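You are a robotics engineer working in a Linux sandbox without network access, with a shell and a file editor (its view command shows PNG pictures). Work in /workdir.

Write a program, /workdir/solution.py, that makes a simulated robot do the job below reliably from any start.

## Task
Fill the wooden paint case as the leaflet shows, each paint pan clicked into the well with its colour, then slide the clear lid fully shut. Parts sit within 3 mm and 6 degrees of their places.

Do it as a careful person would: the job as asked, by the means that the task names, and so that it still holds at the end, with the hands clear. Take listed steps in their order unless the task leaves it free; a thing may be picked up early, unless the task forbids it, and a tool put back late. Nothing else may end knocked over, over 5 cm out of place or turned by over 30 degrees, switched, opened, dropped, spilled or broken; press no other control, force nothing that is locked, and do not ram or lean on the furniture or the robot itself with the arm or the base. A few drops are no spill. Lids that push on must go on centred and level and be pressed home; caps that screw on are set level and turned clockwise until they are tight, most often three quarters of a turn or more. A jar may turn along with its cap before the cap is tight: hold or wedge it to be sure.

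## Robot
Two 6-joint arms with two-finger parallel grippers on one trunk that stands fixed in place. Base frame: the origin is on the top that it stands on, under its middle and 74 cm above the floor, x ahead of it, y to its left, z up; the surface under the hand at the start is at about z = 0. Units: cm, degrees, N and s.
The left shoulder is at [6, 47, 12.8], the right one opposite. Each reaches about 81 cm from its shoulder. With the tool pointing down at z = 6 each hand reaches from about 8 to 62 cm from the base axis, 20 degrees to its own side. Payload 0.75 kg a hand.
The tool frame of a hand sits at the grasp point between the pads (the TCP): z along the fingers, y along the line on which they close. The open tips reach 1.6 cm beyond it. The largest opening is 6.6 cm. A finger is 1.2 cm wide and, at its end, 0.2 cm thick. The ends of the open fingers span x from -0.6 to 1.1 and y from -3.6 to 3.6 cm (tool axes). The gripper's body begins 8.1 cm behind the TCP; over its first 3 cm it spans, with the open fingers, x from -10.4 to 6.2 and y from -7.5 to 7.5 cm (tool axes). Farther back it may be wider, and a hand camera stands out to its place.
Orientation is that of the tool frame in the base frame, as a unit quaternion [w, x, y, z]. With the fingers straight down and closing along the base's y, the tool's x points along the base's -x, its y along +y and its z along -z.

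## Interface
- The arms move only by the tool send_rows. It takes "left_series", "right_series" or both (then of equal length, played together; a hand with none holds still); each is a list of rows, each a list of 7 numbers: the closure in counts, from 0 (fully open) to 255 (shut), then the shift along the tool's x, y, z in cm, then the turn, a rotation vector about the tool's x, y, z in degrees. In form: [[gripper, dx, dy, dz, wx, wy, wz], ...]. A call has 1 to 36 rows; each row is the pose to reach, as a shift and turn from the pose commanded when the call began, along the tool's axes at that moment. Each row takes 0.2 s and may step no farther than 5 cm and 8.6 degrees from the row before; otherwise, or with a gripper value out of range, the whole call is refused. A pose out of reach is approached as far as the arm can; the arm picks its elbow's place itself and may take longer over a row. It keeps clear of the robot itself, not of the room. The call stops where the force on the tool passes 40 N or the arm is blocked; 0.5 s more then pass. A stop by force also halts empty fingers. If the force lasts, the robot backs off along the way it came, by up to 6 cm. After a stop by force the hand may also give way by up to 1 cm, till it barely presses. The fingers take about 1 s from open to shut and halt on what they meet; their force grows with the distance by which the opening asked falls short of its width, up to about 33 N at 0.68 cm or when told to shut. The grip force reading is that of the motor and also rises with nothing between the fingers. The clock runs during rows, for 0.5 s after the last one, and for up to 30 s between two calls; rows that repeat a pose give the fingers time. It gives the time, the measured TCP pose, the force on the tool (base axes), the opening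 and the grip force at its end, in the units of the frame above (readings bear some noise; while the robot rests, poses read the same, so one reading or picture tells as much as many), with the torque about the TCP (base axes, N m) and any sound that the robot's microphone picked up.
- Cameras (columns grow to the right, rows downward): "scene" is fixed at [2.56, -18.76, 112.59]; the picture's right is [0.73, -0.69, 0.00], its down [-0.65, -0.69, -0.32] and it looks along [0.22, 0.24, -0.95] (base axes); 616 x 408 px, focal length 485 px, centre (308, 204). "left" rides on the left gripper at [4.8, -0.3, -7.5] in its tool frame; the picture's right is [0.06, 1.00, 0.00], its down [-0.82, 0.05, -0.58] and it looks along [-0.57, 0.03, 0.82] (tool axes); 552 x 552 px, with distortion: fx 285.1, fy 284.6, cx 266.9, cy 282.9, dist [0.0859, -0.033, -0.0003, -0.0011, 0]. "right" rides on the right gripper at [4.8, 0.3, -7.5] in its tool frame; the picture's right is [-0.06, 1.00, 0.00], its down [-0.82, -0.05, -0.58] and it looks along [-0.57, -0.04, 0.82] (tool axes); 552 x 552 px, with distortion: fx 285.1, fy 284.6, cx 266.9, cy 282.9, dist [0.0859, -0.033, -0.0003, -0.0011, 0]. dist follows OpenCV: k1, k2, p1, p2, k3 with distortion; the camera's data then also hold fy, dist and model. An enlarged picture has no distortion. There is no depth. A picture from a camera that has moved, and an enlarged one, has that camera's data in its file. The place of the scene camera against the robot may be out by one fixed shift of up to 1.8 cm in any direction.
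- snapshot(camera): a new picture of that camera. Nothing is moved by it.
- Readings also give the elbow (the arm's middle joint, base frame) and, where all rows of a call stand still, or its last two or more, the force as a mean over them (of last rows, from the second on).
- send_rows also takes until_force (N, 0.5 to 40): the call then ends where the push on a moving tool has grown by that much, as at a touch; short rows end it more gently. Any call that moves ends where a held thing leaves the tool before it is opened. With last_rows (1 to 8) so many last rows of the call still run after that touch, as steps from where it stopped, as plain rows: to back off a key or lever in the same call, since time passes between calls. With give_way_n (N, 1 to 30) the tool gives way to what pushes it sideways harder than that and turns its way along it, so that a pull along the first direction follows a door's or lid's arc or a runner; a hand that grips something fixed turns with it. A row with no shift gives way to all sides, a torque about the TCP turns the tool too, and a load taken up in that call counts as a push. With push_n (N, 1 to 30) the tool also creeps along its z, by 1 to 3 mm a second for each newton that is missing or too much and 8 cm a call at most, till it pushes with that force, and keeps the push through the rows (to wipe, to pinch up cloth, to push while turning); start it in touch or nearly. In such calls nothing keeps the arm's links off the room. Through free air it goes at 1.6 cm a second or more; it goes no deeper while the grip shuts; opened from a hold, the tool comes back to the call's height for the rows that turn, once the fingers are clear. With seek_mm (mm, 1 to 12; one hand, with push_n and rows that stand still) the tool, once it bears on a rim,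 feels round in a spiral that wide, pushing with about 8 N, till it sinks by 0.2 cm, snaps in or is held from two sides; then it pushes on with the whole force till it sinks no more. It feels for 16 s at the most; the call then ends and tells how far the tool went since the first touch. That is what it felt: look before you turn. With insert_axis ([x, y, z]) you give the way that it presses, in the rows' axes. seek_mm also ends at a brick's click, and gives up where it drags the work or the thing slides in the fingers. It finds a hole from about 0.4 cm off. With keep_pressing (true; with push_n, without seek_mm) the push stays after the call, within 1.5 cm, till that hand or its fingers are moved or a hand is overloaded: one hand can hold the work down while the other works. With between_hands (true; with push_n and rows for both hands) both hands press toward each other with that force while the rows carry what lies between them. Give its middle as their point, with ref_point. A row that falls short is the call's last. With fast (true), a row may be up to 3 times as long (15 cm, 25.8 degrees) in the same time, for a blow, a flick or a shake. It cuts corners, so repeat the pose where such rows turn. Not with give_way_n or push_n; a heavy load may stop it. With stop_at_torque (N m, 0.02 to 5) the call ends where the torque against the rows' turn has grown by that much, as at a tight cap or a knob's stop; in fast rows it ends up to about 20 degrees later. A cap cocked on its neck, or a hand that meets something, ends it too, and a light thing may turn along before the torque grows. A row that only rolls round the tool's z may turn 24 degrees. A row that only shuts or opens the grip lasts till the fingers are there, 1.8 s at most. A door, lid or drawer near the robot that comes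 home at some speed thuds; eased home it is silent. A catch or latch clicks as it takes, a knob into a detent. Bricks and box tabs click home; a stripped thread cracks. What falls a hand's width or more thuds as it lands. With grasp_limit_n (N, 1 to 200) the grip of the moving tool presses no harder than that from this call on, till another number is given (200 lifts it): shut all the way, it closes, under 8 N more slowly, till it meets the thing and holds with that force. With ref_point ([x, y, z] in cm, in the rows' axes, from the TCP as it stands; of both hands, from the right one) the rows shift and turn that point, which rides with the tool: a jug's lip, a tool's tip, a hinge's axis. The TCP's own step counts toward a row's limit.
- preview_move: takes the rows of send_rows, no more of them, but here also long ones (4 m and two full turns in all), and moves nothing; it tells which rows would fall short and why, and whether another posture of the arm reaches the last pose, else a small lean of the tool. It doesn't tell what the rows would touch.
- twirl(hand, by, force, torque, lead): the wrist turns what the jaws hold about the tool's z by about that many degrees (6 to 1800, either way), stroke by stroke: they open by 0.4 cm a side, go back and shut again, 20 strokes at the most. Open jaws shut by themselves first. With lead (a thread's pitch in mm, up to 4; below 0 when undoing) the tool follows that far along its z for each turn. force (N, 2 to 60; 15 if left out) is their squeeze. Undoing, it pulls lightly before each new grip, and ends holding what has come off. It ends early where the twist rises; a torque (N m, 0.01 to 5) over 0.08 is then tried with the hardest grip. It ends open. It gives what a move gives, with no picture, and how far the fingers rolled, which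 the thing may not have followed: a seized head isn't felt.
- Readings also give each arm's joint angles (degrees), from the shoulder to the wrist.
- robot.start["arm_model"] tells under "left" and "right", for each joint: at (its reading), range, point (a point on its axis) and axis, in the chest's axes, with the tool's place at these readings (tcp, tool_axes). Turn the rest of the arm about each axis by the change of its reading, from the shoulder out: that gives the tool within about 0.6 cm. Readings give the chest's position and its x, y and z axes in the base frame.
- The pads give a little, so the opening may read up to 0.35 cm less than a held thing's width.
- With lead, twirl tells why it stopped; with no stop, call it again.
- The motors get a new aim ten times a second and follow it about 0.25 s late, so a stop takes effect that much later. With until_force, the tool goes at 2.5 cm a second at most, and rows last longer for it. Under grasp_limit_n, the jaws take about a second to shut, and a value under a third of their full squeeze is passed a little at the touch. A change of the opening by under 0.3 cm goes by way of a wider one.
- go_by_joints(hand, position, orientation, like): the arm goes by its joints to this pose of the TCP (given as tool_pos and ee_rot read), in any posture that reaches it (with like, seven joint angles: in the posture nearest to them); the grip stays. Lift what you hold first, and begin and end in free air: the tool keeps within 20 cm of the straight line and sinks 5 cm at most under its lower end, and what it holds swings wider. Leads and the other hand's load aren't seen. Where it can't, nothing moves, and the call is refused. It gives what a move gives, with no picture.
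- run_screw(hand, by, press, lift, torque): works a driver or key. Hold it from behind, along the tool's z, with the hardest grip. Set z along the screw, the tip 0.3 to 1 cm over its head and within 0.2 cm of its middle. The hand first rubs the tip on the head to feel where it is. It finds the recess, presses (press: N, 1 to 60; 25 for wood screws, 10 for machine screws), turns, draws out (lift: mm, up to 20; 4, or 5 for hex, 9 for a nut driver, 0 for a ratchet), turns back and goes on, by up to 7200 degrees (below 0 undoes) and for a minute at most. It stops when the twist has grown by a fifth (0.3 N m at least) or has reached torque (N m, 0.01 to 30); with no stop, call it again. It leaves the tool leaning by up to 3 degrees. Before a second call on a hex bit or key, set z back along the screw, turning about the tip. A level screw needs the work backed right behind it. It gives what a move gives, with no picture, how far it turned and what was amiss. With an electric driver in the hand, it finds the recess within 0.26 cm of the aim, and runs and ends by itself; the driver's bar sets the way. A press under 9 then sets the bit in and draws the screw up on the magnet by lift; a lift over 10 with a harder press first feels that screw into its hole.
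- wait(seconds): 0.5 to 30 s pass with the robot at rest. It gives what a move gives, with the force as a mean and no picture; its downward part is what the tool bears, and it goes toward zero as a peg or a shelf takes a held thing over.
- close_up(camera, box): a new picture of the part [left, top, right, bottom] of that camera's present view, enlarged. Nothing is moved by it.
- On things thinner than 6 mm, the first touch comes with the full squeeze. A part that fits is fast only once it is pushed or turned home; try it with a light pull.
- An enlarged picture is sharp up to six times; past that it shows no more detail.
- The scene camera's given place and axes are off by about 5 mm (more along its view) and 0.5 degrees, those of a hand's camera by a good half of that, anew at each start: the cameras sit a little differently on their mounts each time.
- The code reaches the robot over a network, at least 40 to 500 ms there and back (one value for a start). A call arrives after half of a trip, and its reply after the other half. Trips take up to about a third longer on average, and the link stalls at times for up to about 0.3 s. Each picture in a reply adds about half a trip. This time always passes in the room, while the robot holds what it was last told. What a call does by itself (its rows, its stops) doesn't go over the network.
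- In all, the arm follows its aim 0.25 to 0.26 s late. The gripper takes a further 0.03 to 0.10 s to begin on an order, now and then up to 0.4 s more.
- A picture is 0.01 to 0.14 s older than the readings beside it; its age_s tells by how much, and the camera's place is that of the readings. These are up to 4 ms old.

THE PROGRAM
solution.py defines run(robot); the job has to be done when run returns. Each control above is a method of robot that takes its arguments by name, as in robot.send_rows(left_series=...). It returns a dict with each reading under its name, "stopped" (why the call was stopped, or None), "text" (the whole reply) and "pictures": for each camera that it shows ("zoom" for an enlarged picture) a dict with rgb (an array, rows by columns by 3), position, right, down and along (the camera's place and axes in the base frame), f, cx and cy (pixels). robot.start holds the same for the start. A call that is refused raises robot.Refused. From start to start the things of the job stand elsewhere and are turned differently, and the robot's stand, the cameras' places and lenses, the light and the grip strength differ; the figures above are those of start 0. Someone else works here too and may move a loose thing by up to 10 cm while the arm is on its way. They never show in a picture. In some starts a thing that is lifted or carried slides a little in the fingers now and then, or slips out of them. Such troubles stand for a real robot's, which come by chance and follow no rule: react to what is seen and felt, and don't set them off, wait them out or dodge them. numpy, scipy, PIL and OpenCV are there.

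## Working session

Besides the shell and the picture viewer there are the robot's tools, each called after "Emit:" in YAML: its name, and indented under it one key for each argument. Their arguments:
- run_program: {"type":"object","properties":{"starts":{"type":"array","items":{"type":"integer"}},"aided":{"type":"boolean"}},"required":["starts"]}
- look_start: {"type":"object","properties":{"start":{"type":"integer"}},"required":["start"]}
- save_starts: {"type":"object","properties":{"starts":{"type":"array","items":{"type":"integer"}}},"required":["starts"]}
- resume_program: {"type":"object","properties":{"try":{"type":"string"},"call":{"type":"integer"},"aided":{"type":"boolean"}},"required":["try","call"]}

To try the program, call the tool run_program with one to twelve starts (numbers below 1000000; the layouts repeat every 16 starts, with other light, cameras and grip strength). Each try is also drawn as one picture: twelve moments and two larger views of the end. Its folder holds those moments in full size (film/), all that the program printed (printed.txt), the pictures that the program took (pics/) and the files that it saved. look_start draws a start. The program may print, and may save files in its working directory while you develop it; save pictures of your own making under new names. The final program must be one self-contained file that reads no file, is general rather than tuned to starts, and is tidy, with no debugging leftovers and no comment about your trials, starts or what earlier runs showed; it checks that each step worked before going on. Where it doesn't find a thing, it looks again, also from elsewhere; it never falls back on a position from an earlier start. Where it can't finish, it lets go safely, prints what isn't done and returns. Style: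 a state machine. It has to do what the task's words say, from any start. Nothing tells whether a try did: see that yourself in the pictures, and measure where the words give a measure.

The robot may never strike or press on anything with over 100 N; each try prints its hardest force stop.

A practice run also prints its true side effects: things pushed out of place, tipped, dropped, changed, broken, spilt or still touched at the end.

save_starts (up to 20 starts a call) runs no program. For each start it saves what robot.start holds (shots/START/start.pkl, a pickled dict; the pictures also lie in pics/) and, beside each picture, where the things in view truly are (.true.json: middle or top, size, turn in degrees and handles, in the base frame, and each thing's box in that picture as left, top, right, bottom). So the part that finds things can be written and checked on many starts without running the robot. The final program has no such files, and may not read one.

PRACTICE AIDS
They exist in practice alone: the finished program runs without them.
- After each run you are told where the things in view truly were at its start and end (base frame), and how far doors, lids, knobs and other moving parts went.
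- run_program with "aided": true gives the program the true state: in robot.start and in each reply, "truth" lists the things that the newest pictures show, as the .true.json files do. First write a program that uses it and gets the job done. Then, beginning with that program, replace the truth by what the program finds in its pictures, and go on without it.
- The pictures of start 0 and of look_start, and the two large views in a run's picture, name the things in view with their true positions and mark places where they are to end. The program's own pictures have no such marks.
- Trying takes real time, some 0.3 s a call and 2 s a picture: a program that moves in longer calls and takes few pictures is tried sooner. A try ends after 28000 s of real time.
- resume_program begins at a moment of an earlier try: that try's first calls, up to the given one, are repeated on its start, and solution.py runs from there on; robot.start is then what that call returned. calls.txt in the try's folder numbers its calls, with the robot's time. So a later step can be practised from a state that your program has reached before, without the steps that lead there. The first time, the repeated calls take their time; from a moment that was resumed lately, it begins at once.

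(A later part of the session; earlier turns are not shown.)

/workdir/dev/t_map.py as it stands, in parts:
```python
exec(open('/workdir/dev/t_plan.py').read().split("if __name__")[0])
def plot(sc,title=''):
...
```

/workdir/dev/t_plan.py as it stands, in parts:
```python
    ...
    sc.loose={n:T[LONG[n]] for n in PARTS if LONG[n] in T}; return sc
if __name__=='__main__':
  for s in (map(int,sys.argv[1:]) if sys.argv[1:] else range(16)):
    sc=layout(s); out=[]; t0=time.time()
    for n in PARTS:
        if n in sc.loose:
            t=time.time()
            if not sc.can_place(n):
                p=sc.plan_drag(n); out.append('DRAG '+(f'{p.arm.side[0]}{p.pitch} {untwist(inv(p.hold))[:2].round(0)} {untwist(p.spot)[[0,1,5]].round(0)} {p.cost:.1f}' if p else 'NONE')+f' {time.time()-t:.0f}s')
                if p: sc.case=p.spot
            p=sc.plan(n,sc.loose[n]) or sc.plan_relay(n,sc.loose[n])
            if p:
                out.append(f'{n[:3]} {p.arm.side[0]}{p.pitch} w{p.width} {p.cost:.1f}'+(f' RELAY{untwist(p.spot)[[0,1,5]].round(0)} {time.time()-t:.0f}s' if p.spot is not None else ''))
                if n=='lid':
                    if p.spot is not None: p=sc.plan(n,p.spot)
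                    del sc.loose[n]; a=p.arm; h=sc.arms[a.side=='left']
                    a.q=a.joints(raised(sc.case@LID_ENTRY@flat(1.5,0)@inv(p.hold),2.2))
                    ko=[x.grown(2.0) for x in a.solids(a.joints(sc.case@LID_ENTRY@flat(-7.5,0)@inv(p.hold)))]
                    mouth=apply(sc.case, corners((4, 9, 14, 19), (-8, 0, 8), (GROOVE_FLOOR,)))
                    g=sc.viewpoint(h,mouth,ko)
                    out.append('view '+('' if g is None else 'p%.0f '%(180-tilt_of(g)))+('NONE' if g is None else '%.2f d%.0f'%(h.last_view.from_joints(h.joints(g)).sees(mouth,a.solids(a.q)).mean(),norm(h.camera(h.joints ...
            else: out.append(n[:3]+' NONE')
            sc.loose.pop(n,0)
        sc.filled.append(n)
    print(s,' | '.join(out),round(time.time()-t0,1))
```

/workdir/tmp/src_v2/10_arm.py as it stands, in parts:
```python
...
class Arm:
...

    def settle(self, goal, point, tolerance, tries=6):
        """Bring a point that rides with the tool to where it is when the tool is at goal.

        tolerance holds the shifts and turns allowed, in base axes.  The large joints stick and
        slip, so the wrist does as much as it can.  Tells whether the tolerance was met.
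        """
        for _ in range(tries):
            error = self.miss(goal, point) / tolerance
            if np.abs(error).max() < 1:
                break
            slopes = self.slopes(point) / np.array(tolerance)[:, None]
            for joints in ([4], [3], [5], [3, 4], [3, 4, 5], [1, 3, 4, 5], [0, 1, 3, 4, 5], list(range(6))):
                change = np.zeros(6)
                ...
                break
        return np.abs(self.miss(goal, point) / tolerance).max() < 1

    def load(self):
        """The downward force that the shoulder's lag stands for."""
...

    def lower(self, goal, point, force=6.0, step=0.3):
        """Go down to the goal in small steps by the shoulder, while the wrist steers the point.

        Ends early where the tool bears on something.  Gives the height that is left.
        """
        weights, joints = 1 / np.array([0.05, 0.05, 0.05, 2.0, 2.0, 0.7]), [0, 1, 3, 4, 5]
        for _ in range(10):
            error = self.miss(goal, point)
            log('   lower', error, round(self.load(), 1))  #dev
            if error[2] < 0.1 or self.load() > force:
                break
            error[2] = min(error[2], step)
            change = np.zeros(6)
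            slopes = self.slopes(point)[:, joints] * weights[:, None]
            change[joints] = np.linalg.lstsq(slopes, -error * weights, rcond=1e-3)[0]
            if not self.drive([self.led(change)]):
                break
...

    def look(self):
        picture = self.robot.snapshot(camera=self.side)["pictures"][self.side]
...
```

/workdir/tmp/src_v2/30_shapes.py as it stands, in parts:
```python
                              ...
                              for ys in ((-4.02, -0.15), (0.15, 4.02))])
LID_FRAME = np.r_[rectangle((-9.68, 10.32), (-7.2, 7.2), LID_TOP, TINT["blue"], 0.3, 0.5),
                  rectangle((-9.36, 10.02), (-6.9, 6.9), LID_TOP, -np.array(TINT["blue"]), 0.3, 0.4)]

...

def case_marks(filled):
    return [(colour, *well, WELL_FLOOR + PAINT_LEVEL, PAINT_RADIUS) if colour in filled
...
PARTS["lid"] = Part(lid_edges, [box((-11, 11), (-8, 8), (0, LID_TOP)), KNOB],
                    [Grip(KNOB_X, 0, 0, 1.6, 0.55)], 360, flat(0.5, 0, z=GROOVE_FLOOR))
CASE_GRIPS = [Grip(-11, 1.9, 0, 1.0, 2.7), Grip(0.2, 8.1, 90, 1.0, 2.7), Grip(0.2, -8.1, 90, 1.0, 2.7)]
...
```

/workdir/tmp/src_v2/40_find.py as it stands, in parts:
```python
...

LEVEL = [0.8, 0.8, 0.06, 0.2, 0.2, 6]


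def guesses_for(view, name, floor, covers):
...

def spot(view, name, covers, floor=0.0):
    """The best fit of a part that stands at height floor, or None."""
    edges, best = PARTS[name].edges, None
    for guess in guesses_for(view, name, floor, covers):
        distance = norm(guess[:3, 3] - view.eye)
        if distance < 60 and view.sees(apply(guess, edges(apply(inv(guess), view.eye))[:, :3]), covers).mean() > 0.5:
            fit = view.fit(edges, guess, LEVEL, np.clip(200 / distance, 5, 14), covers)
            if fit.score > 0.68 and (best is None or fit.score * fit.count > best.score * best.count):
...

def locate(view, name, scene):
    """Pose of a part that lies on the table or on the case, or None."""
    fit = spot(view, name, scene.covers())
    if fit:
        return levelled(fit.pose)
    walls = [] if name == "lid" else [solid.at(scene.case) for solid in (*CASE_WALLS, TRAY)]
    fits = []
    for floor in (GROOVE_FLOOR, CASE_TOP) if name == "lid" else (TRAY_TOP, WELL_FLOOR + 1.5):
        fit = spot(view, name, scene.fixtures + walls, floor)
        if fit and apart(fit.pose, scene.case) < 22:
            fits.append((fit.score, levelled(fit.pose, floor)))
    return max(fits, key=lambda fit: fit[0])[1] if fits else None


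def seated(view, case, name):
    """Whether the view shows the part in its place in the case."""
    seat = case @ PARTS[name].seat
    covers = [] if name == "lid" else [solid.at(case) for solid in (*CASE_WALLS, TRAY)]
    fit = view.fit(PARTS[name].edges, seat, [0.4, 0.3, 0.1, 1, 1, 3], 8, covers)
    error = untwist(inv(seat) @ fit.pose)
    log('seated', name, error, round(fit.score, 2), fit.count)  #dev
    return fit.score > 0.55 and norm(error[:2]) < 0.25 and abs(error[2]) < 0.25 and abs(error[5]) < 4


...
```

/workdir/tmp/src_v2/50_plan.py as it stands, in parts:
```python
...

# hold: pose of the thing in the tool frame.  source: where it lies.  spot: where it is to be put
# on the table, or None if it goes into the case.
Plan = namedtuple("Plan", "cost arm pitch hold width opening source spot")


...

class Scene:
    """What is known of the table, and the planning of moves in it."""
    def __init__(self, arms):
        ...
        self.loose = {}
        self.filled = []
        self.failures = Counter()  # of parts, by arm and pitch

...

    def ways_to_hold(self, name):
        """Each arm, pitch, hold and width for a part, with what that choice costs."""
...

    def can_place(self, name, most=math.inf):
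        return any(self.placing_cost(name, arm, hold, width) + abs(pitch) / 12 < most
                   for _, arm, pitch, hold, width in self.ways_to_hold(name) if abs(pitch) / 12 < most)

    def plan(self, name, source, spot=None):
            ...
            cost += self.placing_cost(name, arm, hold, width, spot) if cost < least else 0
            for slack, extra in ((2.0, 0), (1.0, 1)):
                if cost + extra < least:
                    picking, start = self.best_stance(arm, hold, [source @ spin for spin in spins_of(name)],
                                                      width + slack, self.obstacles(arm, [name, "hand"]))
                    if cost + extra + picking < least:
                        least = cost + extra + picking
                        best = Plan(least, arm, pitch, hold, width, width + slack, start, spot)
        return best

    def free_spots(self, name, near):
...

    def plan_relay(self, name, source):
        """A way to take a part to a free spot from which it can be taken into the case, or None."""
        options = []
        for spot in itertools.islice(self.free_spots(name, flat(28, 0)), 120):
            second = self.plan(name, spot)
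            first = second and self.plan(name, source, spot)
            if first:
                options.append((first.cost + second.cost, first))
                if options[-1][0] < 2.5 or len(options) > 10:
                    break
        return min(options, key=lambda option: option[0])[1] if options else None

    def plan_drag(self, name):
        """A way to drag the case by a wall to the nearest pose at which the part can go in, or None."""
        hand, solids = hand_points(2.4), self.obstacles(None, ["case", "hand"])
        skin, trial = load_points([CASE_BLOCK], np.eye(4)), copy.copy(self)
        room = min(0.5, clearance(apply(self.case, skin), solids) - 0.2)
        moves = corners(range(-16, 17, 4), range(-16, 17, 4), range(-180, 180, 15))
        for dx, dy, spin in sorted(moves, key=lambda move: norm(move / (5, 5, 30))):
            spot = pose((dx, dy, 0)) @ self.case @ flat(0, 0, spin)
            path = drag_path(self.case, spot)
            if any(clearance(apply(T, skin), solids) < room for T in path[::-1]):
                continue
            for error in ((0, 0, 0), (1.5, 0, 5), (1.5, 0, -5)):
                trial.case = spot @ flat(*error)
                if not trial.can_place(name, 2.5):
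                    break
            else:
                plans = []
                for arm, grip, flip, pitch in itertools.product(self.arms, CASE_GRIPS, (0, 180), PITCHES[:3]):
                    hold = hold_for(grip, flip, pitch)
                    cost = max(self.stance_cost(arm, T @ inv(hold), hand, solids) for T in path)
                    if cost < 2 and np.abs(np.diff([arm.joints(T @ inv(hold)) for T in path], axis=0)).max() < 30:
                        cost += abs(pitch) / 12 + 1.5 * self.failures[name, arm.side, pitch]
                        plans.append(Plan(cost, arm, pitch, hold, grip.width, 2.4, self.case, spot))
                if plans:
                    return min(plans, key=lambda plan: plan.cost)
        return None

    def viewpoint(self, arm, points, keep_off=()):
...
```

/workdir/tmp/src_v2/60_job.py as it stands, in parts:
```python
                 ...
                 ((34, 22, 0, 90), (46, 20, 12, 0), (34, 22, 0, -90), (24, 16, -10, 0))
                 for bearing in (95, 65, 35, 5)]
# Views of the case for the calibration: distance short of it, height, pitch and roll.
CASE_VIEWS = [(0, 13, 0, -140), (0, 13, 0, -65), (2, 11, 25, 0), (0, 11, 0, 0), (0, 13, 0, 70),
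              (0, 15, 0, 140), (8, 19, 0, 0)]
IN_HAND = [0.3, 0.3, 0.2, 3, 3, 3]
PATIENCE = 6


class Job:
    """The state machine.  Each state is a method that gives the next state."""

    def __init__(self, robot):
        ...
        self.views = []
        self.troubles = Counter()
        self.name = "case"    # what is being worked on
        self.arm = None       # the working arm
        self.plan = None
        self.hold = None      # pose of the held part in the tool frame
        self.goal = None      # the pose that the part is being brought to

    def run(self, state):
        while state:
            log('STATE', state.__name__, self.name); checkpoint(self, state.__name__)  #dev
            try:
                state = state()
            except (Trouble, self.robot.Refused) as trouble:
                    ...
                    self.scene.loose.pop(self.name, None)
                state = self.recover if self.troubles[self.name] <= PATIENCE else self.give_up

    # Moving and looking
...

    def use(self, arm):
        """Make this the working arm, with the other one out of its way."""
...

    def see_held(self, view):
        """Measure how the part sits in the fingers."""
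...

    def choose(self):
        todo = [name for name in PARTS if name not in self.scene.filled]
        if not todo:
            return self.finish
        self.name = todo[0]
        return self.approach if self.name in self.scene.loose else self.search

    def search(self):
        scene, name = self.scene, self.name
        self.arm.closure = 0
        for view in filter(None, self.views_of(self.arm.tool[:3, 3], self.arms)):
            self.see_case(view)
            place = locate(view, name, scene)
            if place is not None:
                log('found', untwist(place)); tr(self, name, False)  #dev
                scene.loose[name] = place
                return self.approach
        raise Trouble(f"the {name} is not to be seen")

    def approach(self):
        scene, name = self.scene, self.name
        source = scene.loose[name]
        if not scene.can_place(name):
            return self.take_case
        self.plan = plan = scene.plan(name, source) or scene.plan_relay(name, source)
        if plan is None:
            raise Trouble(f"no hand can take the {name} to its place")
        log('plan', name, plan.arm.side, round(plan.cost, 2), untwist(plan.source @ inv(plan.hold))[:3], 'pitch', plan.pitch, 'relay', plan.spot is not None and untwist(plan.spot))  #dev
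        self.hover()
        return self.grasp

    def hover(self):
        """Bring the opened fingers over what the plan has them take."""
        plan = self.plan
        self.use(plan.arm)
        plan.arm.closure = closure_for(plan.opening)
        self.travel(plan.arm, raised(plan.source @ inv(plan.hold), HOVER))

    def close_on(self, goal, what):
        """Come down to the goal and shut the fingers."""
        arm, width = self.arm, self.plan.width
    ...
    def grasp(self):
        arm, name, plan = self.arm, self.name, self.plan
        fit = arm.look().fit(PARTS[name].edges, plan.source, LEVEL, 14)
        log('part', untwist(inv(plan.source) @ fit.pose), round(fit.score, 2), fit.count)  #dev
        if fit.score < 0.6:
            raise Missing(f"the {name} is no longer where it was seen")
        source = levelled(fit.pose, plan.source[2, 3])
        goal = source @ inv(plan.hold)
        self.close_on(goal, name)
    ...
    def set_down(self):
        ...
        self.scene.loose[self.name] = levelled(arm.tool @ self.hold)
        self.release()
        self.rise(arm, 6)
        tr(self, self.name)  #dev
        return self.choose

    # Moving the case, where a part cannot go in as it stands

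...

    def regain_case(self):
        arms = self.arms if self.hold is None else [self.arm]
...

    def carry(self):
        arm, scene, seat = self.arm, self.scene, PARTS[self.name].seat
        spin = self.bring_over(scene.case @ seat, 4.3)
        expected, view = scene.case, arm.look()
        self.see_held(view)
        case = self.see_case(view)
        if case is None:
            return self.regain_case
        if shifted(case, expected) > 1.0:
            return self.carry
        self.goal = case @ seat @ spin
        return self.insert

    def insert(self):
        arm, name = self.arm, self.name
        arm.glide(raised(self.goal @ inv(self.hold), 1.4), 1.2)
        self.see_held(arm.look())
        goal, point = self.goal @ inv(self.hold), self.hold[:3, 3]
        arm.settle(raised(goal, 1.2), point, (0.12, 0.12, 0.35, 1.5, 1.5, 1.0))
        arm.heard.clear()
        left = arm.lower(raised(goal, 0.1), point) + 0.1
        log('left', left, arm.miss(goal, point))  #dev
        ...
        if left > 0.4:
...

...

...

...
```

```bash
cd /workdir && cat > tmp/e1.py <<'EOF'
import sys; sys.path.insert(0,'/workdir/dev')
from ed import edit
edit('30_shapes.py',
'''rectangle((-9.68, 10.32), (-7.2, 7.2), LID_TOP''','''rectangle((-9.63, 10.27), (-7.16, 7.16), LID_TOP''',
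'''rectangle((-9.36, 10.02), (-6.9, 6.9), LID_TOP''','''rectangle((-9.31, 9.97), (-6.86, 6.86), LID_TOP''',
'''360, flat(0.5, 0, z=GROOVE_FLOOR))''','''360, flat(0.45, 0, z=GROOVE_FLOOR))''')

edit('10_arm.py',
'''    def settle(self, goal, point, tolerance, tries=6):
        """Bring a point that rides with the tool to where it is when the tool is at goal.

        tolerance holds the shifts and turns allowed, in base axes.  The large joints stick and
        slip, so the wrist does as much as it can.  Tells whether the tolerance was met.
        """
        for _ in range(tries):
            error = self.miss(goal, point) / tolerance
            if np.abs(error).max() < 1:
                break
            slopes = self.slopes(point) / np.array(tolerance)[:, None]
            for joints''','''    def settle(self, goal, point, tolerance, tries=6, from_above=False):
        """Bring a point that rides with the tool to where it is when the tool is at goal.

        tolerance holds the shifts and turns allowed, in base axes.  The large joints stick and
        slip, so the wrist does as much as it can.  With from_above the point is only lined up,
        so that the shoulder alone will bring it down on its goal.
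        """
        for _ in range(tries):
            error, slopes = self.miss(goal, point), self.slopes(point)
            if from_above:
                fall = slopes[:, 1] / slopes[2, 1]
                error, slopes = error - fall * error[2], slopes - np.outer(fall, slopes[2])
                log('   line', error, round(self.miss(goal, point)[2], 2))  #dev
            error, slopes = error / tolerance, slopes / np.array(tolerance)[:, None]
            if np.abs(error).max() < 1:
                break
            for joints''',
'''                break
        return np.abs(self.miss(goal, point) / tolerance).max() < 1
''','''                break
''',
'''    def lower(self, goal, point, force=6.0, step=0.3):
        """Go down to the goal in small steps by the shoulder, while the wrist steers the point.

        Ends early where the tool bears on something.  Gives the height that is left.
        """
        weights, joints = 1 / np.array([0.05, 0.05, 0.05, 2.0, 2.0, 0.7]), [0, 1, 3, 4, 5]
        for _ in range(10):
            error = self.miss(goal, point)
            log('   lower', error, round(self.load(), 1))  #dev
            if error[2] < 0.1 or self.load() > force:
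                break
            error[2] = min(error[2], step)
            change = np.zeros(6)
            slopes = self.slopes(point)[:, joints] * weights[:, None]
            change[joints] = np.linalg.lstsq(slopes, -error * weights, rcond=1e-3)[0]
''','''    def lower(self, goal, point, force=6.0, steered=True):
        """Go down to the goal in small steps by the shoulder, while the wrist steers the point or rests.

        Ends early where the tool bears on something.  Gives the height that is left.
        """
        weights, joints = 1 / np.array([0.05, 0.05, 0.05, 2.0, 2.0, 0.7]), [0, 1, 3, 4, 5]
        for _ in range(12):
            error, slopes, change = self.miss(goal, point), self.slopes(point), np.zeros(6)
            log('   lower', error, round(self.load(), 1))  #dev
            if error[2] < 0.1 or self.load() > force:
                break
            error[2] = min(error[2], 0.3)
            if steered:
                change[joints] = np.linalg.lstsq(slopes[:, joints] * weights[:, None], -error * weights,
                                                 rcond=1e-3)[0]
            else:
                change[1] = -error[2] / slopes[2, 1]
''')

edit('40_find.py',
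'''    seat = case @ PARTS[name].seat
    covers = [] if name == "lid" else [solid.at(case) for solid in (*CASE_WALLS, TRAY)]
    fit = view.fit(PARTS[name].edges, seat, [0.4, 0.3, 0.1, 1, 1, 3], 8, covers)
    error = untwist(inv(seat) @ fit.pose)
    log('seated', name, error, round(fit.score, 2), fit.count)  #dev
    return fit.score > 0.55 and norm(error[:2]) < 0.25 and abs(error[2]) < 0.25 and abs(error[5]) < 4
''','''    part = PARTS[name]
    seat = case @ part.seat
    covers = [] if name == "lid" else [solid.at(case) for solid in (*CASE_WALLS, TRAY)]
    level = view.fit(part.edges, seat, [0.4, 0.3, 0.02, 0.2, 0.2, 3], 8, covers)
    error, rise = untwist(inv(seat) @ level.pose), 0.0
    if name in ("palette", "eraser"):
        tilted = view.fit(part.edges, level.pose, [0.4, 0.3, 0.3, 5, 5, 3], 6, covers)
        points = part.solids[0].points
        rise = (apply(inv(seat) @ tilted.pose, points) - points)[:, 2].max()
    log('seated', name, error, round(level.score, 2), level.count, 'rise', round(rise, 2))  #dev
    return level.score > 0.7 and norm(error[:2]) < 0.25 and abs(error[5]) < 3.5 and rise < 0.22
''')
EOF
python3 tmp/e1.py; grep -n "tr(self, 'lid')" src/60_job.py | wc -l; python3 - <<'EOF'
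import subprocess
print(subprocess.run("grep -h 'found\\|STATE search' /workdir/runs/016_start*/printed.txt | cut -c1-150",shell=True,capture_output=True,text=True).stdout)
EOF
```

```text
3
129/70 STATE search red
131/72 found [ 29.15  37.82   0.     0.     0.   103.21]
162/100 STATE search orange
185/113 found [18.65 40.52  0.    0.    0.   68.6 ]
495/358 STATE search brush
497/360 found [43.85 17.38  2.2   0.    0.   89.05]
512/371 STATE search brush
514/373 found [43.92 17.4   2.2   0.    0.   88.71]
399/270 STATE search palette
402/272 found [ 44.26   0.79   2.2    0.     0.   173.58]
507/346 STATE search brush
510/348 found [33.51 -5.88  2.2   0.    0.   -5.4 ]
631/391 STATE search brush
843/500 STATE search brush
1029/599 STATE search brush
1212/698 STATE search brush
1398/797 STATE search brush
1583/896 STATE search brush
342/244 STATE search palette
345/246 found [  5.71 -20.43   0.     0.     0.   153.35]
```

```bash
cd /workdir && cat > tmp/e2.py <<'EOF'
import sys; sys.path.insert(0,'/workdir/dev')
from ed import edit
edit('40_find.py',
'''LEVEL = [0.8, 0.8, 0.06, 0.2, 0.2, 6]
''','''LEVEL = [0.8, 0.8, 0.06, 0.2, 0.2, 6]
ASKEW = [0.8, 0.8, 0.4, 8, 8, 6]
''',
'''def spot(view, name, covers, floor=0.0):
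    """The best fit of a part that stands at height floor, or None."""
    edges, best = PARTS[name].edges, None
''','''def spot(view, name, covers, floor=0.0):
    """The best fit of a part that stands on the table, or lies at about the height floor, or None."""
    edges, best = PARTS[name].edges, None
''',
'''view.fit(edges, guess, LEVEL, np.clip(200 / distance, 5, 14), covers)''',
'''view.fit(edges, guess, ASKEW if floor else LEVEL, np.clip(200 / distance, 5, 14), covers)''',
'''def locate(view, name, scene):
    """Pose of a part that lies on the table or on the case, or None."""
    fit = spot(view, name, scene.covers())
    if fit:
        return levelled(fit.pose)
    walls = [] if name == "lid" else [solid.at(scene.case) for solid in (*CASE_WALLS, TRAY)]
    fits = []
    for floor in (GROOVE_FLOOR, CASE_TOP) if name == "lid" else (TRAY_TOP, WELL_FLOOR + 1.5):
        fit = spot(view, name, scene.fixtures + walls, floor)
        if fit and apart(fit.pose, scene.case) < 22:
            fits.append((fit.score, levelled(fit.pose, floor)))
    return max(fits, key=lambda fit: fit[0])[1] if fits else None
''','''def righted(name, T):
    """The level pose that has the part's grip where the pose T has it."""
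    grip, level = PARTS[name].grips[0], levelled(T)
    point = (grip.x, grip.y, grip.tips)
    return raised(pose(apply(T, point) - apply(level, point)) @ level, max(0.0, 0.05 - T[2, 3]))


def locate(view, name, scene):
    """Level pose of a part that lies on the table, or else on or against something, or None."""
    fit = spot(view, name, scene.covers())
    if fit:
        return levelled(fit.pose)
    covers = scene.fixtures + ([] if name == "lid" else case_solids(scene.case))
    fits = list(filter(None, (spot(view, name, covers, floor) for floor in (0.7, TRAY_TOP, GROOVE_FLOOR))))
    return righted(name, max(fits, key=lambda fit: fit.score * fit.count).pose) if fits else None
''',
'''    covers = [] if name == "lid" else [solid.at(case) for solid in (*CASE_WALLS, TRAY)]
''','''    covers = [] if name == "lid" else case_solids(case)
''')
edit('30_shapes.py',
'''def case_marks(filled):''','''def case_solids(case):
    return [solid.at(case) for solid in (*CASE_WALLS, TRAY)]


def case_marks(filled):''')

edit('50_plan.py',
'''# hold: pose of the thing in the tool frame.  source: where it lies.  spot: where it is to be put
# on the table, or None if it goes into the case.
Plan = namedtuple("Plan", "cost arm pitch hold width opening source spot")
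''','''# hold: pose of the thing in the tool frame.  source: where it lies.  spot: where it is to be put
# on the table, or None if it goes into the case.
Plan = namedtuple("Plan", "thing cost arm pitch hold width opening source spot")
''',
'''        self.filled = []
''','''        self.filled = set()
''',
'''    def ways_to_hold(self, name):''','''    def picking(self, name, arm, hold, width, source):
        """How awkward it is to pick a part up like this, with the opening and its turn that suit best."""
        places, solids = [source @ spin for spin in spins_of(name)], self.obstacles(arm, [name, "hand"])
        options = []
        for slack, extra in ((2.0, 0), (1.0, 1)):
            cost, place = self.best_stance(arm, hold, places, width + slack, solids)
            options.append((cost + extra, width + slack, place))
            if cost < 1:
                break
        return min(options, key=lambda option: option[0])

    def ways_to_hold(self, name):''',
'''    def can_place(self, name, most=math.inf):
        return any(self.placing_cost(name, arm, hold, width) + abs(pitch) / 12 < most
                   for _, arm, pitch, hold, width in self.ways_to_hold(name) if abs(pitch) / 12 < most)
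''','''    def can_place(self, name, most):
        return any(self.placing_cost(name, arm, hold, width) + abs(pitch) / 12 < most
                   for _, arm, pitch, hold, width in self.ways_to_hold(name) if abs(pitch) / 12 < most)

    def can_pick(self, name, most):
        return any(self.picking(name, arm, hold, width, self.loose[name])[0] + abs(pitch) / 12 < most
                   for _, arm, pitch, hold, width in self.ways_to_hold(name) if abs(pitch) / 12 < most)

    def with_case_at(self, case):
        other = copy.copy(self)
        other.case = case
        return other

    def suits(self, name):
        """Whether the case stands where the part goes in easily, and out of the way of its picking."""
        return self.can_place(name, 2.5) and (self.can_pick(name, 3.5)
                                              or not self.with_case_at(None).can_pick(name, 2))
''',
'''            for slack, extra in ((2.0, 0), (1.0, 1)):
                if cost + extra < least:
                    picking, start = self.best_stance(arm, hold, [source @ spin for spin in spins_of(name)],
                                                      width + slack, self.obstacles(arm, [name, "hand"]))
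                    if cost + extra + picking < least:
                        least = cost + extra + picking
                        best = Plan(least, arm, pitch, hold, width, width + slack, start, spot)
        return best
''','''            if cost < least:
                picking, opening, start = self.picking(name, arm, hold, width, source)
                if cost + picking < least:
                    least = cost + picking
                    best = Plan(name, least, arm, pitch, hold, width, opening, start, spot)
        return best
''',
'''    def plan_relay(self, name, source):
        """A way to take a part to a free spot from which it can be taken into the case, or None."""
        options = []
        for spot in itertools.islice(self.free_spots(name, flat(28, 0)), 120):
            second = self.plan(name, spot)
            first = second and self.plan(name, source, spot)
            if first:
                options.append((first.cost + second.cost, first))
                if options[-1][0] < 2.5 or len(options) > 10:
                    break
        return min(options, key=lambda option: option[0])[1] if options else None

    def plan_drag(self, name):
        """A way to drag the case by a wall to the nearest pose at which the part can go in, or None."""
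        hand, solids = hand_points(2.4), self.obstacles(None, ["case", "hand"])
        skin, trial = load_points([CASE_BLOCK], np.eye(4)), copy.copy(self)
        room = min(0.5, clearance(apply(self.case, skin), solids) - 0.2)
        moves = corners(range(-16, 17, 4), range(-16, 17, 4), range(-180, 180, 15))
        for dx, dy, spin in sorted(moves, key=lambda move: norm(move / (5, 5, 30))):
            spot = pose((dx, dy, 0)) @ self.case @ flat(0, 0, spin)
            path = drag_path(self.case, spot)
            if any(clearance(apply(T, skin), solids) < room for T in path[::-1]):
                continue
            for error in ((0, 0, 0), (1.5, 0, 5), (1.5, 0, -5)):
                trial.case = spot @ flat(*error)
                if not trial.can_place(name, 2.5):
                    break
            else:
                plans = []
                for arm, grip, flip, pitch in itertools.product(self.arms, CASE_GRIPS, (0, 180), PITCHES[:3]):
                    hold = hold_for(grip, flip, pitch)
                    cost = max(self.stance_cost(arm, T @ inv(hold), hand, solids) for T in path)
                    if cost < 2 and np.abs(np.diff([arm.joints(T @ inv(hold)) for T in path], axis=0)).max() < 30:
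                        cost += abs(pitch) / 12 + 1.5 * self.failures[name, arm.side, pitch]
                        plans.append(Plan(cost, arm, pitch, hold, grip.width, 2.4, self.case, spot))
                if plans:
                    return min(plans, key=lambda plan: plan.cost)
        return None
''','''    def plan_relay(self, name, steepest):
        """A way to take a part to a free spot from which it goes into the case at a small pitch, or None."""
        options = []
        for spot in itertools.islice(self.free_spots(name, flat(28, 0)), 120):
            second = self.plan(name, spot)
            first = second and abs(second.pitch) <= steepest and self.plan(name, self.loose[name], spot)
            if first:
                options.append((first.cost + second.cost, first))
                if options[-1][0] < 2.5 or len(options) > 10:
                    break
        return min(options, key=lambda option: option[0])[1] if options else None

    def plan_drag(self, name):
        """A way to drag the case by a wall toward the nearest pose that suits the part, or None."""
        hand, solids = hand_points(2.4), self.obstacles(None, ["case", "hand"])
        skin = load_points([CASE_BLOCK], np.eye(4))
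        room = min(0.5, clearance(apply(self.case, skin), solids) - 0.2)
        moves = corners(range(-16, 17, 4), range(-16, 17, 4), range(-180, 180, 15))
        for dx, dy, spin in sorted(moves, key=lambda move: norm(move / (5, 5, 30)))[1:]:
            end = pose((dx, dy, 0)) @ self.case @ flat(0, 0, spin)
            if any(clearance(apply(T, skin), solids) < room for T in drag_path(self.case, end)[::-1]):
                continue
            if not all(self.with_case_at(end @ flat(*error)).suits(name)
                       for error in ((0, 0, 0), (1.5, 0, 5), (1.5, 0, -5))):
                continue
            spot, plans = end @ flat(0, 0, np.clip(spin, -45, 45) - spin), []
            for arm, grip, flip, pitch in itertools.product(self.arms, CASE_GRIPS, (0, 180), PITCHES[:3]):
                hold = hold_for(grip, flip, pitch)
                path = tow_path(self.case, spot, hold)
                cost = max(self.stance_cost(arm, T, hand, solids) for T in path)
                if cost < 2 and np.abs(np.diff([arm.joints(T) for T in path], axis=0)).max() < 30:
                    cost += abs(pitch) / 12 + 1.5 * self.failures["case", arm.side, pitch]
                    plans.append(Plan("case", cost, arm, pitch, hold, grip.width, 2.4, self.case, spot))
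            if plans:
                return min(plans, key=lambda plan: plan.cost)
        return None

    def next_move(self, name, may_detour):
        """The plan for a loose part: straight into the case, or first a move that makes that easier."""
        direct, detour = self.plan(name, self.loose[name]), None
        if may_detour and self.loose[name][2, 3] > 0:
            detour = None if direct and name == "lid" else self.plan_relay(name, 90)
        elif may_detour:
            detour = None if self.suits(name) else self.plan_drag(name)
            if not detour and not (direct and abs(direct.pitch) <= 12):
                detour = self.plan_relay(name, 12 if direct else 90)
        return detour or direct
''',
'''class Scene:''','''def tow_path(start, end, hold):
    """Tool poses for dragging the case.  The wall twists between the pads, so the hand turns ahead of it."""
    path = []
    for case in drag_path(start, end):
        T = case @ inv(hold)
        T[:3, :3] = turn(z=np.clip(0.6 * wrap(yaw_of(case) - yaw_of(start)), -12, 12)) @ T[:3, :3]
        path.append(T)
    return path


class Scene:''')
edit('/workdir/dev/t_plan.py',open('/workdir/dev/t_plan.py').read().split("if __name__=='__main__':")[1],'''
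  for s in (map(int,sys.argv[1:]) if sys.argv[1:] else range(16)):
    sc=layout(s); out=[]; t0=time.time()
    for n in PARTS:
        if n in sc.loose:
          for k in range(8):
            t=time.time(); p=sc.next_move(n,k<6)
            if p is None: out.append(n[:3]+' NONE'); break
            out.append(f'{p.thing[:3]} {p.arm.side[0]}{p.pitch} {p.cost:.1f}'+(f' ->{untwist(p.spot)[[0,1,5]].round(0)} {time.time()-t:.0f}s' if p.spot is not None else ''))
            if p.thing=='case': sc.case=p.spot
            elif p.spot is not None: sc.loose[n]=p.spot
            else: break
          if n=='lid' and p:
                    del sc.loose[n]; a=p.arm; h=sc.arms[a.side=='left']
                    a.q=a.joints(raised(sc.case@LID_ENTRY@flat(1.5,0)@inv(p.hold),2.2))
                    ko=[x.grown(2.0) for x in a.solids(a.joints(sc.case@LID_ENTRY@flat(-7.5,0)@inv(p.hold)))]
                    mouth=apply(sc.case, corners((4, 9, 14, 19), (-8, 0, 8), (GROOVE_FLOOR,)))
                    g=sc.viewpoint(h,mouth,ko)
                    out.append('view '+('' if g is None else 'p%.0f '%(180-tilt_of(g)))+('NONE' if g is None else '%.2f d%.0f'%(h.last_view.from_joints(h.joints(g)).sees(mouth,a.solids(a.q)).mean(),norm(h.camera(h.joints(g))[:3,3]-mouth.mean(0)))))
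          sc.loose.pop(n,0)
        sc.filled.add(n)
    print(s,' | '.join(out),round(time.time()-t0,1),flush=True)
''')
EOF
python3 tmp/e2.py && time python3 dev/t_plan.py 2>&1 | cut -c1-420
```

```text
0 red l0 0.1 | ora l-24 2.1 ->[24.  8.  0.] 3s | ora l0 0.3 | yel l-12 2.5 | gre l0 0.0 | blu l0 0.0 | pur l0 0.3 | pal l0 0.3 | era l12 3.4 | bru l0 0.2 | lid r0 0.5 ->[24. -4.  0.] 0s | lid l12 1.3 | view p48 1.00 d28 4.9
1 red l0 0.7 | ora l0 0.3 | yel l0 1.7 | gre l12 1.4 | blu r0 1.1 | pur l0 0.4 | pal r-35 3.5 | era r0 2.5 | bru r0 0.4 | cas l0 0.2 ->[ 28.  -1. -50.] 1s | cas l0 0.1 ->[ 28.  -1. -65.] 0s | lid r0 0.3 | view p36 1.00 d23 8.6
2 red l0 0.2 | yel l0 1.7 | gre l0 0.1 | blu l-12 1.1 | pur l0 0.3 | pal r0 0.5 ->[20.  0.  0.] 0s | pal l0 0.4 | era r0 0.7 ->[20.  0.  0.] 0s | era l0 1.7 | bru l0 0.5 | lid r0 0.6 ->[ 24. -16. 135.] 0s | lid l-12 1.7 | view p36 1.00 d28 2.1
3 red l0 0.8 | ora l0 0.3 | gre l0 0.1 | blu l-12 1.4 | pur l0 0.3 | pal r0 0.3 | era r0 1.6 | bru l0 0.8 | lid r0 0.6 | view p24 0.92 d19 1.7
4 red l12 1.3 | ora l0 0.3 | yel l0 1.6 | gre l0 0.1 | blu l0 0.0 | pur l0 0.3 | pal r0 0.4 | era r0 1.7 | bru r12 1.7 | lid r0 0.5 | view p24 0.92 d19 1.4
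5 red l12 1.3 | ora l0 0.3 | yel l0 1.6 | gre l0 0.2 | pur l0 0.3 | pal r0 0.1 | era r0 1.6 | bru l0 2.1 | lid r0 0.6 | view p24 0.92 d19 1.4
6 red l12 1.1 | ora l0 0.5 | yel l0 1.6 | gre l0 0.1 | blu l0 0.0 | pur l0 0.3 | pal r0 0.6 | era r0 1.5 | bru r12 3.0 | lid r0 0.3 | view p24 1.00 d23 1.3
7 red l0 0.2 | ora l0 0.8 | yel l0 1.9 | gre l0 0.1 | blu r12 1.2 | pur l0 0.3 | pal r0 0.4 | era r-12 3.1 ->[ 36. -16.  90.] 14s | era r0 1.6 | bru l12 1.8 | lid r0 0.3 | view p24 0.92 d23 15.9
8 red l0 1.3 | ora l0 0.4 | yel l0 1.7 | gre l0 0.3 | blu l0 0.1 | pur l0 0.2 | pal r0 0.6 | era r0 1.8 | bru l-12 2.1 | lid r0 0.6 | view p36 0.92 d19 1.5
9 red l12 1.4 | ora l12 1.1 | yel l0 1.6 | gre l0 0.8 | blu l0 0.0 | pur l0 0.3 | pal r0 0.1 | era r0 1.5 | bru l0 0.5 | lid r0 0.5 | view p24 1.00 d23 1.4
10 red l12 2.0 | ora l12 1.1 | yel l0 1.6 | gre l12 1.0 | blu l0 0.0 | pur l0 0.3 | pal r0 2.3 | era r0 1.5 | bru l0 0.2 | lid r0 0.3 | view p24 0.92 d19 1.7
11 red l12 1.3 | ora l0 1.2 | yel l0 1.6 | gre l0 0.1 | blu l0 0.0 | pur l0 0.3 | pal r0 1.0 | bru l0 0.5 | lid r0 0.4 | view p24 0.92 d19 1.4
12 red l12 1.2 | ora l0 0.3 | yel l0 1.6 | gre l0 0.1 | blu l-12 2.4 | pur l0 0.3 | pal r0 0.6 | era r0 1.6 | cas l0 0.1 ->[ 34.   4. -75.] 1s | bru r0 1.2 | lid r12 1.2 | view p24 1.00 d28 2.3
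13 red l0 0.1 | ora l0 0.3 | yel l0 1.6 | gre l0 0.0 | pur l12 1.3 | pal l12 4.4 | era r-24 3.9 ->[ 24.  -4. 135.] 3s | era l0 1.6 | bru l0 0.5 | cas l0 0.2 ->[ 27.  11. -49.] 1s | cas l0 0.1 ->[ 27.  11. -79.] 0s | lid r0 0.6 | view p24 1.00 d28 6.2
14 red l0 0.0 ->[20.  4.  0.] 1s | red r0 0.1 | ora r12 1.3 | yel l12 2.5 | gre l0 0.0 ->[20.  4.  0.] 1s | gre r0 0.0 | blu l12 1.3 | pur l0 0.9 | pal r0 0.4 | era r0 1.8 | bru r0 0.2 | cas r0 0.2 ->[ 37.  -6. -90.] 0s | lid r12 1.2 | view p36 0.92 d19 3.2
15 red l12 1.1 | ora l0 0.3 | yel l0 1.6 | gre l0 0.0 | blu l0 0.1 | pur l0 0.3 | pal r0 0.2 | era r-12 3.2 ->[20. -8. 90.] 3s | era r0 1.5 | bru l0 0.4 | lid r0 0.3 | view p24 0.92 d19 4.2
real	1m0.572s
user	0m59.024s
sys	0m0.450s
```

```bash
cd /workdir && grep -n "def next_move\|def tow_path\|def suits" src/50_plan.py && grep -n "def righted" src/40_find.py && grep -n "from_above" src/10_arm.py | head -3 && diff tmp/src_v2/60_job.py src/60_job.py && echo "job unchanged"
```

```text
51:def tow_path(start, end, hold):
152:    def suits(self, name):
216:    def next_move(self, name, may_detour):
46:def righted(name, T):
256:    def settle(self, goal, point, tolerance, tries=6, from_above=False):
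260:        slip, so the wrist does as much as it can.  With from_above the point is only lined up,
265:            if from_above:
job unchanged
```

```bash
cd /workdir && cat > tmp/e3.py <<'EOF'
import sys; sys.path.insert(0,'/workdir/dev')
from ed import edit
s=open('/workdir/src/60_job.py').read()
def between(a,b): 
    i=s.index(a); return s[i:s.index(b,i)]
edit('60_job.py',
'''                 for bearing in (95, 65, 35, 5)]
''','''                 for bearing in (95, 65, 35, 5) if r < 40 or bearing < 90]
''',
'''IN_HAND = [0.3, 0.3, 0.2, 3, 3, 3]
PATIENCE = 6
''','''IN_HAND = [0.3, 0.3, 0.2, 3, 3, 3]
# Where a part is aimed, from the middle of its place, each time that it has stopped on the rim.
ASIDES = [(0, 0), (0, 0), (0.1, 0), (-0.1, 0), (0, 0.1), (0, -0.1), (0.12, 0.12), (-0.12, -0.12),
          (0.12, -0.12), (-0.12, 0.12)]
MOST_TROUBLES, MOST_DETOURS, MOST_STEPS = 8, 6, 500
''',
'''        self.troubles = Counter()
''','''        self.troubles, self.detours = Counter(), Counter()
        self.unpressed, self.unchecked = set(), set()
''',
'''        self.goal = None      # the pose that the part is being brought to
''','''        self.seat = None      # the pose in the case that the part is being brought to
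        self.goal = None      # the same in the base frame
''',
'''        while state:
            log(''','''        for step in itertools.count():
            log(''',
'''                state = self.recover if self.troubles[self.name] <= PATIENCE else self.give_up
''','''                state = self.recover if self.troubles[self.name] <= MOST_TROUBLES else self.give_up
            if state is None:
                return
            if step == MOST_STEPS:
                state = self.give_up
''',
'''    def use(self, arm):''','''    def withdraw(self, arm):
        """Let go, take the fingers straight up and only then open them wide."""
        if arm.closure == 255:
            arm.grip(min(arm.width + 0.7, WIDEST))
        self.rise(arm, 8, 1.5)
        if arm.closure:
            arm.grip(WIDEST)

    def use(self, arm):''',
'''    def see_held(self, view):''','''    def aim_at_seat(self, view):
        """Set the goal from this view of the case.  Tells whether the case is where it was."""
        expected, case = self.scene.case, self.see_case(view)
        if case is not None:
            self.goal = case @ self.seat
        return case is not None and shifted(case, expected) < 1.0

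    def see_held(self, view):''',
between('    def choose(self):','    def hover(self):'),
'''    def choose(self):
        scene = self.scene
        for arm in self.arms:
            if arm.has_heard("pop"):
                self.unpressed = scene.filled & set(WELLS)
            arm.heard.clear()
        if self.unpressed and "lid" not in scene.filled:
            self.name = min(self.unpressed)
            return self.revisit
        if self.unchecked:
            return self.inspect
        todo = [name for name in PARTS if name not in scene.filled]
        if not todo:
            return self.finish
        self.name = todo[0]
        return self.approach if self.name in scene.loose else self.search

    def search(self):
        scene, name = self.scene, self.name
        for view in filter(None, self.views_of(self.arm.tool[:3, 3], self.arms)):
            case, place = self.see_case(view), locate(view, name, scene)
            if place is None:
                continue
            log('found', untwist(place)); tr(self, name, False)  #dev
            if case is not None and apart(place, case @ PARTS[name].seat) < 0.3 and seated(view, case, name):
                self.put_in()
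            else:
                scene.loose[name] = place
            return self.choose
        raise Trouble(f"the {name} is not to be seen")

    def approach(self):
        name = self.name
        self.plan = plan = self.scene.next_move(name, self.detours[name] < MOST_DETOURS)
        if plan is None:
            raise Missing(f"no hand can take the {name} to its place")
        log('plan', plan.thing, plan.arm.side, round(plan.cost, 2), untwist(plan.source @ inv(plan.hold))[:3], 'pitch', plan.pitch, 'width', plan.width, plan.opening, 'spot', plan.spot is not None and untwist(plan.spot))  #dev
        self.detours[name] += plan.spot is not None
        self.hover()
        return self.take_case if plan.thing == "case" else self.grasp

''',
'''        fit = arm.look().fit(PARTS[name].edges, plan.source, LEVEL, 14)
''','''        askew = plan.source[2, 3] > 0
        covers = [] if name == "lid" else case_solids(self.scene.case)
        fit = arm.look().fit(PARTS[name].edges, plan.source, ASKEW if askew else LEVEL, 14, covers)
''',
'''        source = levelled(fit.pose, plan.source[2, 3])
''','''        source = righted(name, fit.pose) if askew else levelled(fit.pose)
''',
'''        self.release()
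        self.rise(arm, 6)
        tr(self, self.name)  #dev
''','''        self.release()
        self.withdraw(arm)
        tr(self, self.name)  #dev
''',
between('    # Moving the case, where','    def regain_case'),
'''    # Moving the case, where it does not suit a part as it stands

    def take_case(self):
        scene, plan = self.scene, self.plan
        if self.see_case(self.arm.look()) is None or shifted(scene.case, plan.source) > 1.5:
            return self.regain_case
        self.close_on(scene.case @ inv(plan.hold), "wall of the case")
        return self.drag_case

    def drag_case(self):
        arm, plan = self.arm, self.plan
        path = [arm.joints(T) for T in tow_path(plan.source, plan.spot, plan.hold)[1:]]
        if not arm.follow(path, 0.6):
            raise Trouble("the case does not slide")
        self.scene.case = plan.spot
        tr(self, 'lid')  #dev
        self.release()
        self.withdraw(arm)
        return self.regain_case

''',
between('    def carry(self):','    # The lid'),
'''    def carry(self):
        seat = PARTS[self.name].seat
        self.seat = seat @ self.bring_over(self.scene.case @ seat, 4.3)
        view = self.arm.look()
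        self.see_held(view)
        return self.insert if self.aim_at_seat(view) else self.regain_case

    def insert(self):
        """Lower the part into its place.  Where it stops on the rim, lift it and try a little aside."""
        arm, name = self.arm, self.name
        for attempt, aside in enumerate(ASIDES):
            arm.glide(raised(self.goal @ inv(self.hold), 1.4), 1.2)
            view = arm.look()
            self.see_held(view)
            self.aim_at_seat(view)
            goal, point = self.goal @ flat(*aside) @ inv(self.hold), self.hold[:3, 3]
            arm.settle(raised(goal, 1.2), point, (0.25, 0.25, 0.35, 1.5, 1.5, 1.5))
            arm.lower(raised(goal, 0.85), point)
            arm.settle(raised(goal, 0.35), point, (0.05, 0.05, 1, 2, 2, 0.6), 8, from_above=True)
            left = arm.lower(goal, point, steered=False)
            log('left', attempt, left, arm.miss(goal, point))  #dev
            if left < (0.3 if name in WELLS else min(0.18 + 0.02 * attempt, 0.3)) and self.holds_something():
                self.release()
                self.put_in()
                return self.press if name in WELLS else self.check
        raise Trouble(f"the {name} does not go down into its place")

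    def put_in(self):
        """Note that the part is in its place, and what is still to be done about that."""
        self.scene.filled.add(self.name)
        self.unchecked.add(self.name)
        self.unpressed |= {self.name} & set(WELLS)

    def revisit(self):
        """Go back to a pan that may not be clicked in."""
        scene = self.scene
        self.plan = scene.plan(self.name, scene.case @ PARTS[self.name].seat)
        if self.plan is None:
            raise Trouble(f"no hand can press the {self.name} home")
        self.seat = inv(scene.case) @ self.plan.source
        self.hover()
        return self.press if self.aim_at_seat(self.arm.look()) else self.regain_case

    def press(self):
        """Push a pan home with the fingertips, harder and harder till it has clicked."""
        arm = self.arm
        goal = self.goal @ inv(self.plan.hold)
        goal = raised(goal, self.goal[2, 3] + PAINT_LEVEL - apply(goal, (0.35, 0, FINGERTIP))[2])
        arm.glide(raised(goal, 1.2), 1.2)
        arm.grip(0.4)
        arm.glide(raised(goal, 0.2), 0.5)
        for force in (6, 10, 15, 20):
            arm.drive([arm.bear((0, 0, -force), PAD)] * 2)
            log('pressed', arm.miss(goal, PAD), arm.load(), arm.heard)  #dev
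            if force >= 10 and arm.has_heard("snap"):
                break
        arm.glide(raised(goal, 1.0), 1.0)
        self.unpressed.discard(self.name)
        return self.check

    def check(self):
        """A look at the part from where the hand is.  Before the lid goes on, all are checked anew."""
        self.withdraw(self.arm)
        view = self.arm.look()
        case = self.see_case(view)
        tr(self, self.name)  #dev
        if case is not None and seated(view, case, self.name):
            self.unchecked.discard(self.name)
        if len(self.scene.filled) == len(PARTS) - 1:
            self.unchecked = set(self.scene.filled)
        return self.choose

    def inspect(self):
        """Look at the whole case from above, with the other hand too if a part seems astray."""
        scene, seen = self.scene, False
        points = apply(scene.case, corners((-10, -3, 3, 10), (-7, 0, 7), (TRAY_TOP,)))
        for arm in (self.arm, self.helper):
            self.use(arm)
            goal = scene.viewpoint(arm, points)
            if goal is None:
                continue
            self.travel(arm, goal)
            view = arm.look()
            case = self.see_case(view)
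            if case is not None:
                seen = True
                self.unchecked = {name for name in self.unchecked if not seated(view, case, name)}
            if not self.unchecked:
                return self.choose
        if not seen:
            return self.regain_case
        astray = [name for name in PARTS if name in self.unchecked]
        scene.filled -= self.unchecked
        self.unchecked, self.name = set(), astray[0]
        raise Missing(f"the {self.name} does not sit in its place")

''',
'''        for sink in (0.2, 0.45, 0.7):
            arm.glide(self.lid_goal(0, -sink, 0.3), 0.4)
            _, y, z = self.watch()
            if abs(y) < 0.3 and abs(z - GROOVE_FLOOR) < 0.12:
''','''        for sink, gap in ((0.2, 0.12), (0.45, 0.12), (0.7, 0.25)):
            arm.glide(self.lid_goal(0, -sink, 0.3), 0.4)
            x, y, z = self.watch()
            if x < 11.4 and abs(y) < 0.35 and z < GROOVE_FLOOR + gap:
''',
'''            if self.watch()[0] > LIPS_END + 2 - depth or not self.in_grooves():
''','''            if self.watch()[0] > LIPS_END + 3.3 - depth or not self.in_grooves():
''',
'''        self.hold = None
        self.rise(arm, 8, 1.0)
        return self.check_lid

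    def check_lid(self):
        self.scene.filled.append("lid")
        return self.inspect
''','''        self.hold = None
        self.put_in()
        self.withdraw(arm)
        return self.choose
''',
'''            scene.failures[self.name, arm.side, self.plan.pitch] += 1
        if self.hold is None or not self.holds_something():
            self.hold = None
            arm.grip(min(arm.width + 0.7, WIDEST))
            self.rise(arm, 8)
            return self.choose
''','''            scene.failures[self.plan.thing, self.plan.arm.side, self.plan.pitch] += 1
        if self.hold is None or not self.holds_something():
            self.hold = self.plan = None
            self.withdraw(arm)
            return self.choose
''',
'''                arm.grip(min(arm.width + 0.7, WIDEST))
                self.rise(arm, 8)
                self.park(arm)
        todo = [name for name in PARTS if name not in self.scene.filled]
''','''                self.withdraw(arm)
                self.park(arm)
        todo = [name for name in PARTS if name not in self.scene.filled - self.unpressed - self.unchecked]
''',
'''        helper.closure = 0
''','',
)
edit('10_arm.py',
'''    def look(self):''','''    def has_heard(self, sound):
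        return any(sound in line for line in self.heard)

    def look(self):''')
EOF
python3 tmp/e3.py && dev/build.sh dev/spy.py dev/go.py && python3 -m pyflakes solution.py 2>/dev/null | head; sed -n '/def run(self, state)/,/# Getting to know/p' src/60_job.py | head -60
```

```text
    def run(self, state):
        for step in itertools.count():
            log('STATE', state.__name__, self.name); checkpoint(self, state.__name__)  #dev
            try:
                state = state()
            except (Trouble, self.robot.Refused) as trouble:
                print(f"Trouble: {trouble}.")
                self.troubles[self.name] += 1
                if isinstance(trouble, Missing):
                    self.scene.loose.pop(self.name, None)
                state = self.recover if self.troubles[self.name] <= MOST_TROUBLES else self.give_up
            if state is None:
                return
            if step == MOST_STEPS:
                state = self.give_up

    # Moving and looking

    def travel(self, arm, goal, without=()):
        """Go to a pose by a clear way, with the part in hand if there is one."""
        hand, hold = hand_points(arm.width), self.hold if arm is self.arm else None
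        if hold is not None:
            hand = np.r_[hand, load_points(PARTS[self.name].solids, hold)]
        path = self.scene.route(arm, goal, hand, self.scene.obstacles(arm, without), hold)
        if not arm.follow(path, 3.4 if hold is None else 2.4):
            raise Trouble(f"the {arm.side} arm was stopped on its way")

    def rise(self, arm, height, speed=2.0):
        """Go straight up till the fingertips are at that height."""
        lacking = height - apply(arm.tool, (0, 0, FINGERTIP))[2]
        if lacking > 0:
            arm.glide(raised(arm.tool, lacking), speed)

    def withdraw(self, arm):
        """Let go, take the fingers straight up and only then open them wide."""
        if arm.closure == 255:
            arm.grip(min(arm.width + 0.7, WIDEST))
        self.rise(arm, 8, 1.5)
        if arm.closure:
            arm.grip(WIDEST)

    def use(self, arm):
        """Make this the working arm, with the other one out of its way."""
        if self.arm not in (None, arm):
            self.park(self.arm)
        self.arm = arm

    def park(self, arm):
        self.travel(arm, tool_down(arm.shoulder * (1, 1, 0) + (22, 0, 24)))

    def look_from(self, arm, radius, bearing, height, pitch, roll):
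        """A view from a place given by distance and bearing from the shoulder, if the arm gets there."""
        heading = -arm.sign * bearing
        place = arm.shoulder * (1, 1, 0) + turn(z=heading) @ (radius, 0, height)
        self.use(arm)
        try:
            self.travel(arm, tool_down(place, heading, pitch) @ flat(0, 0, roll))
        except Trouble:
            log('no view', arm.side, radius, bearing, height, pitch, roll)  #dev
            return None
```

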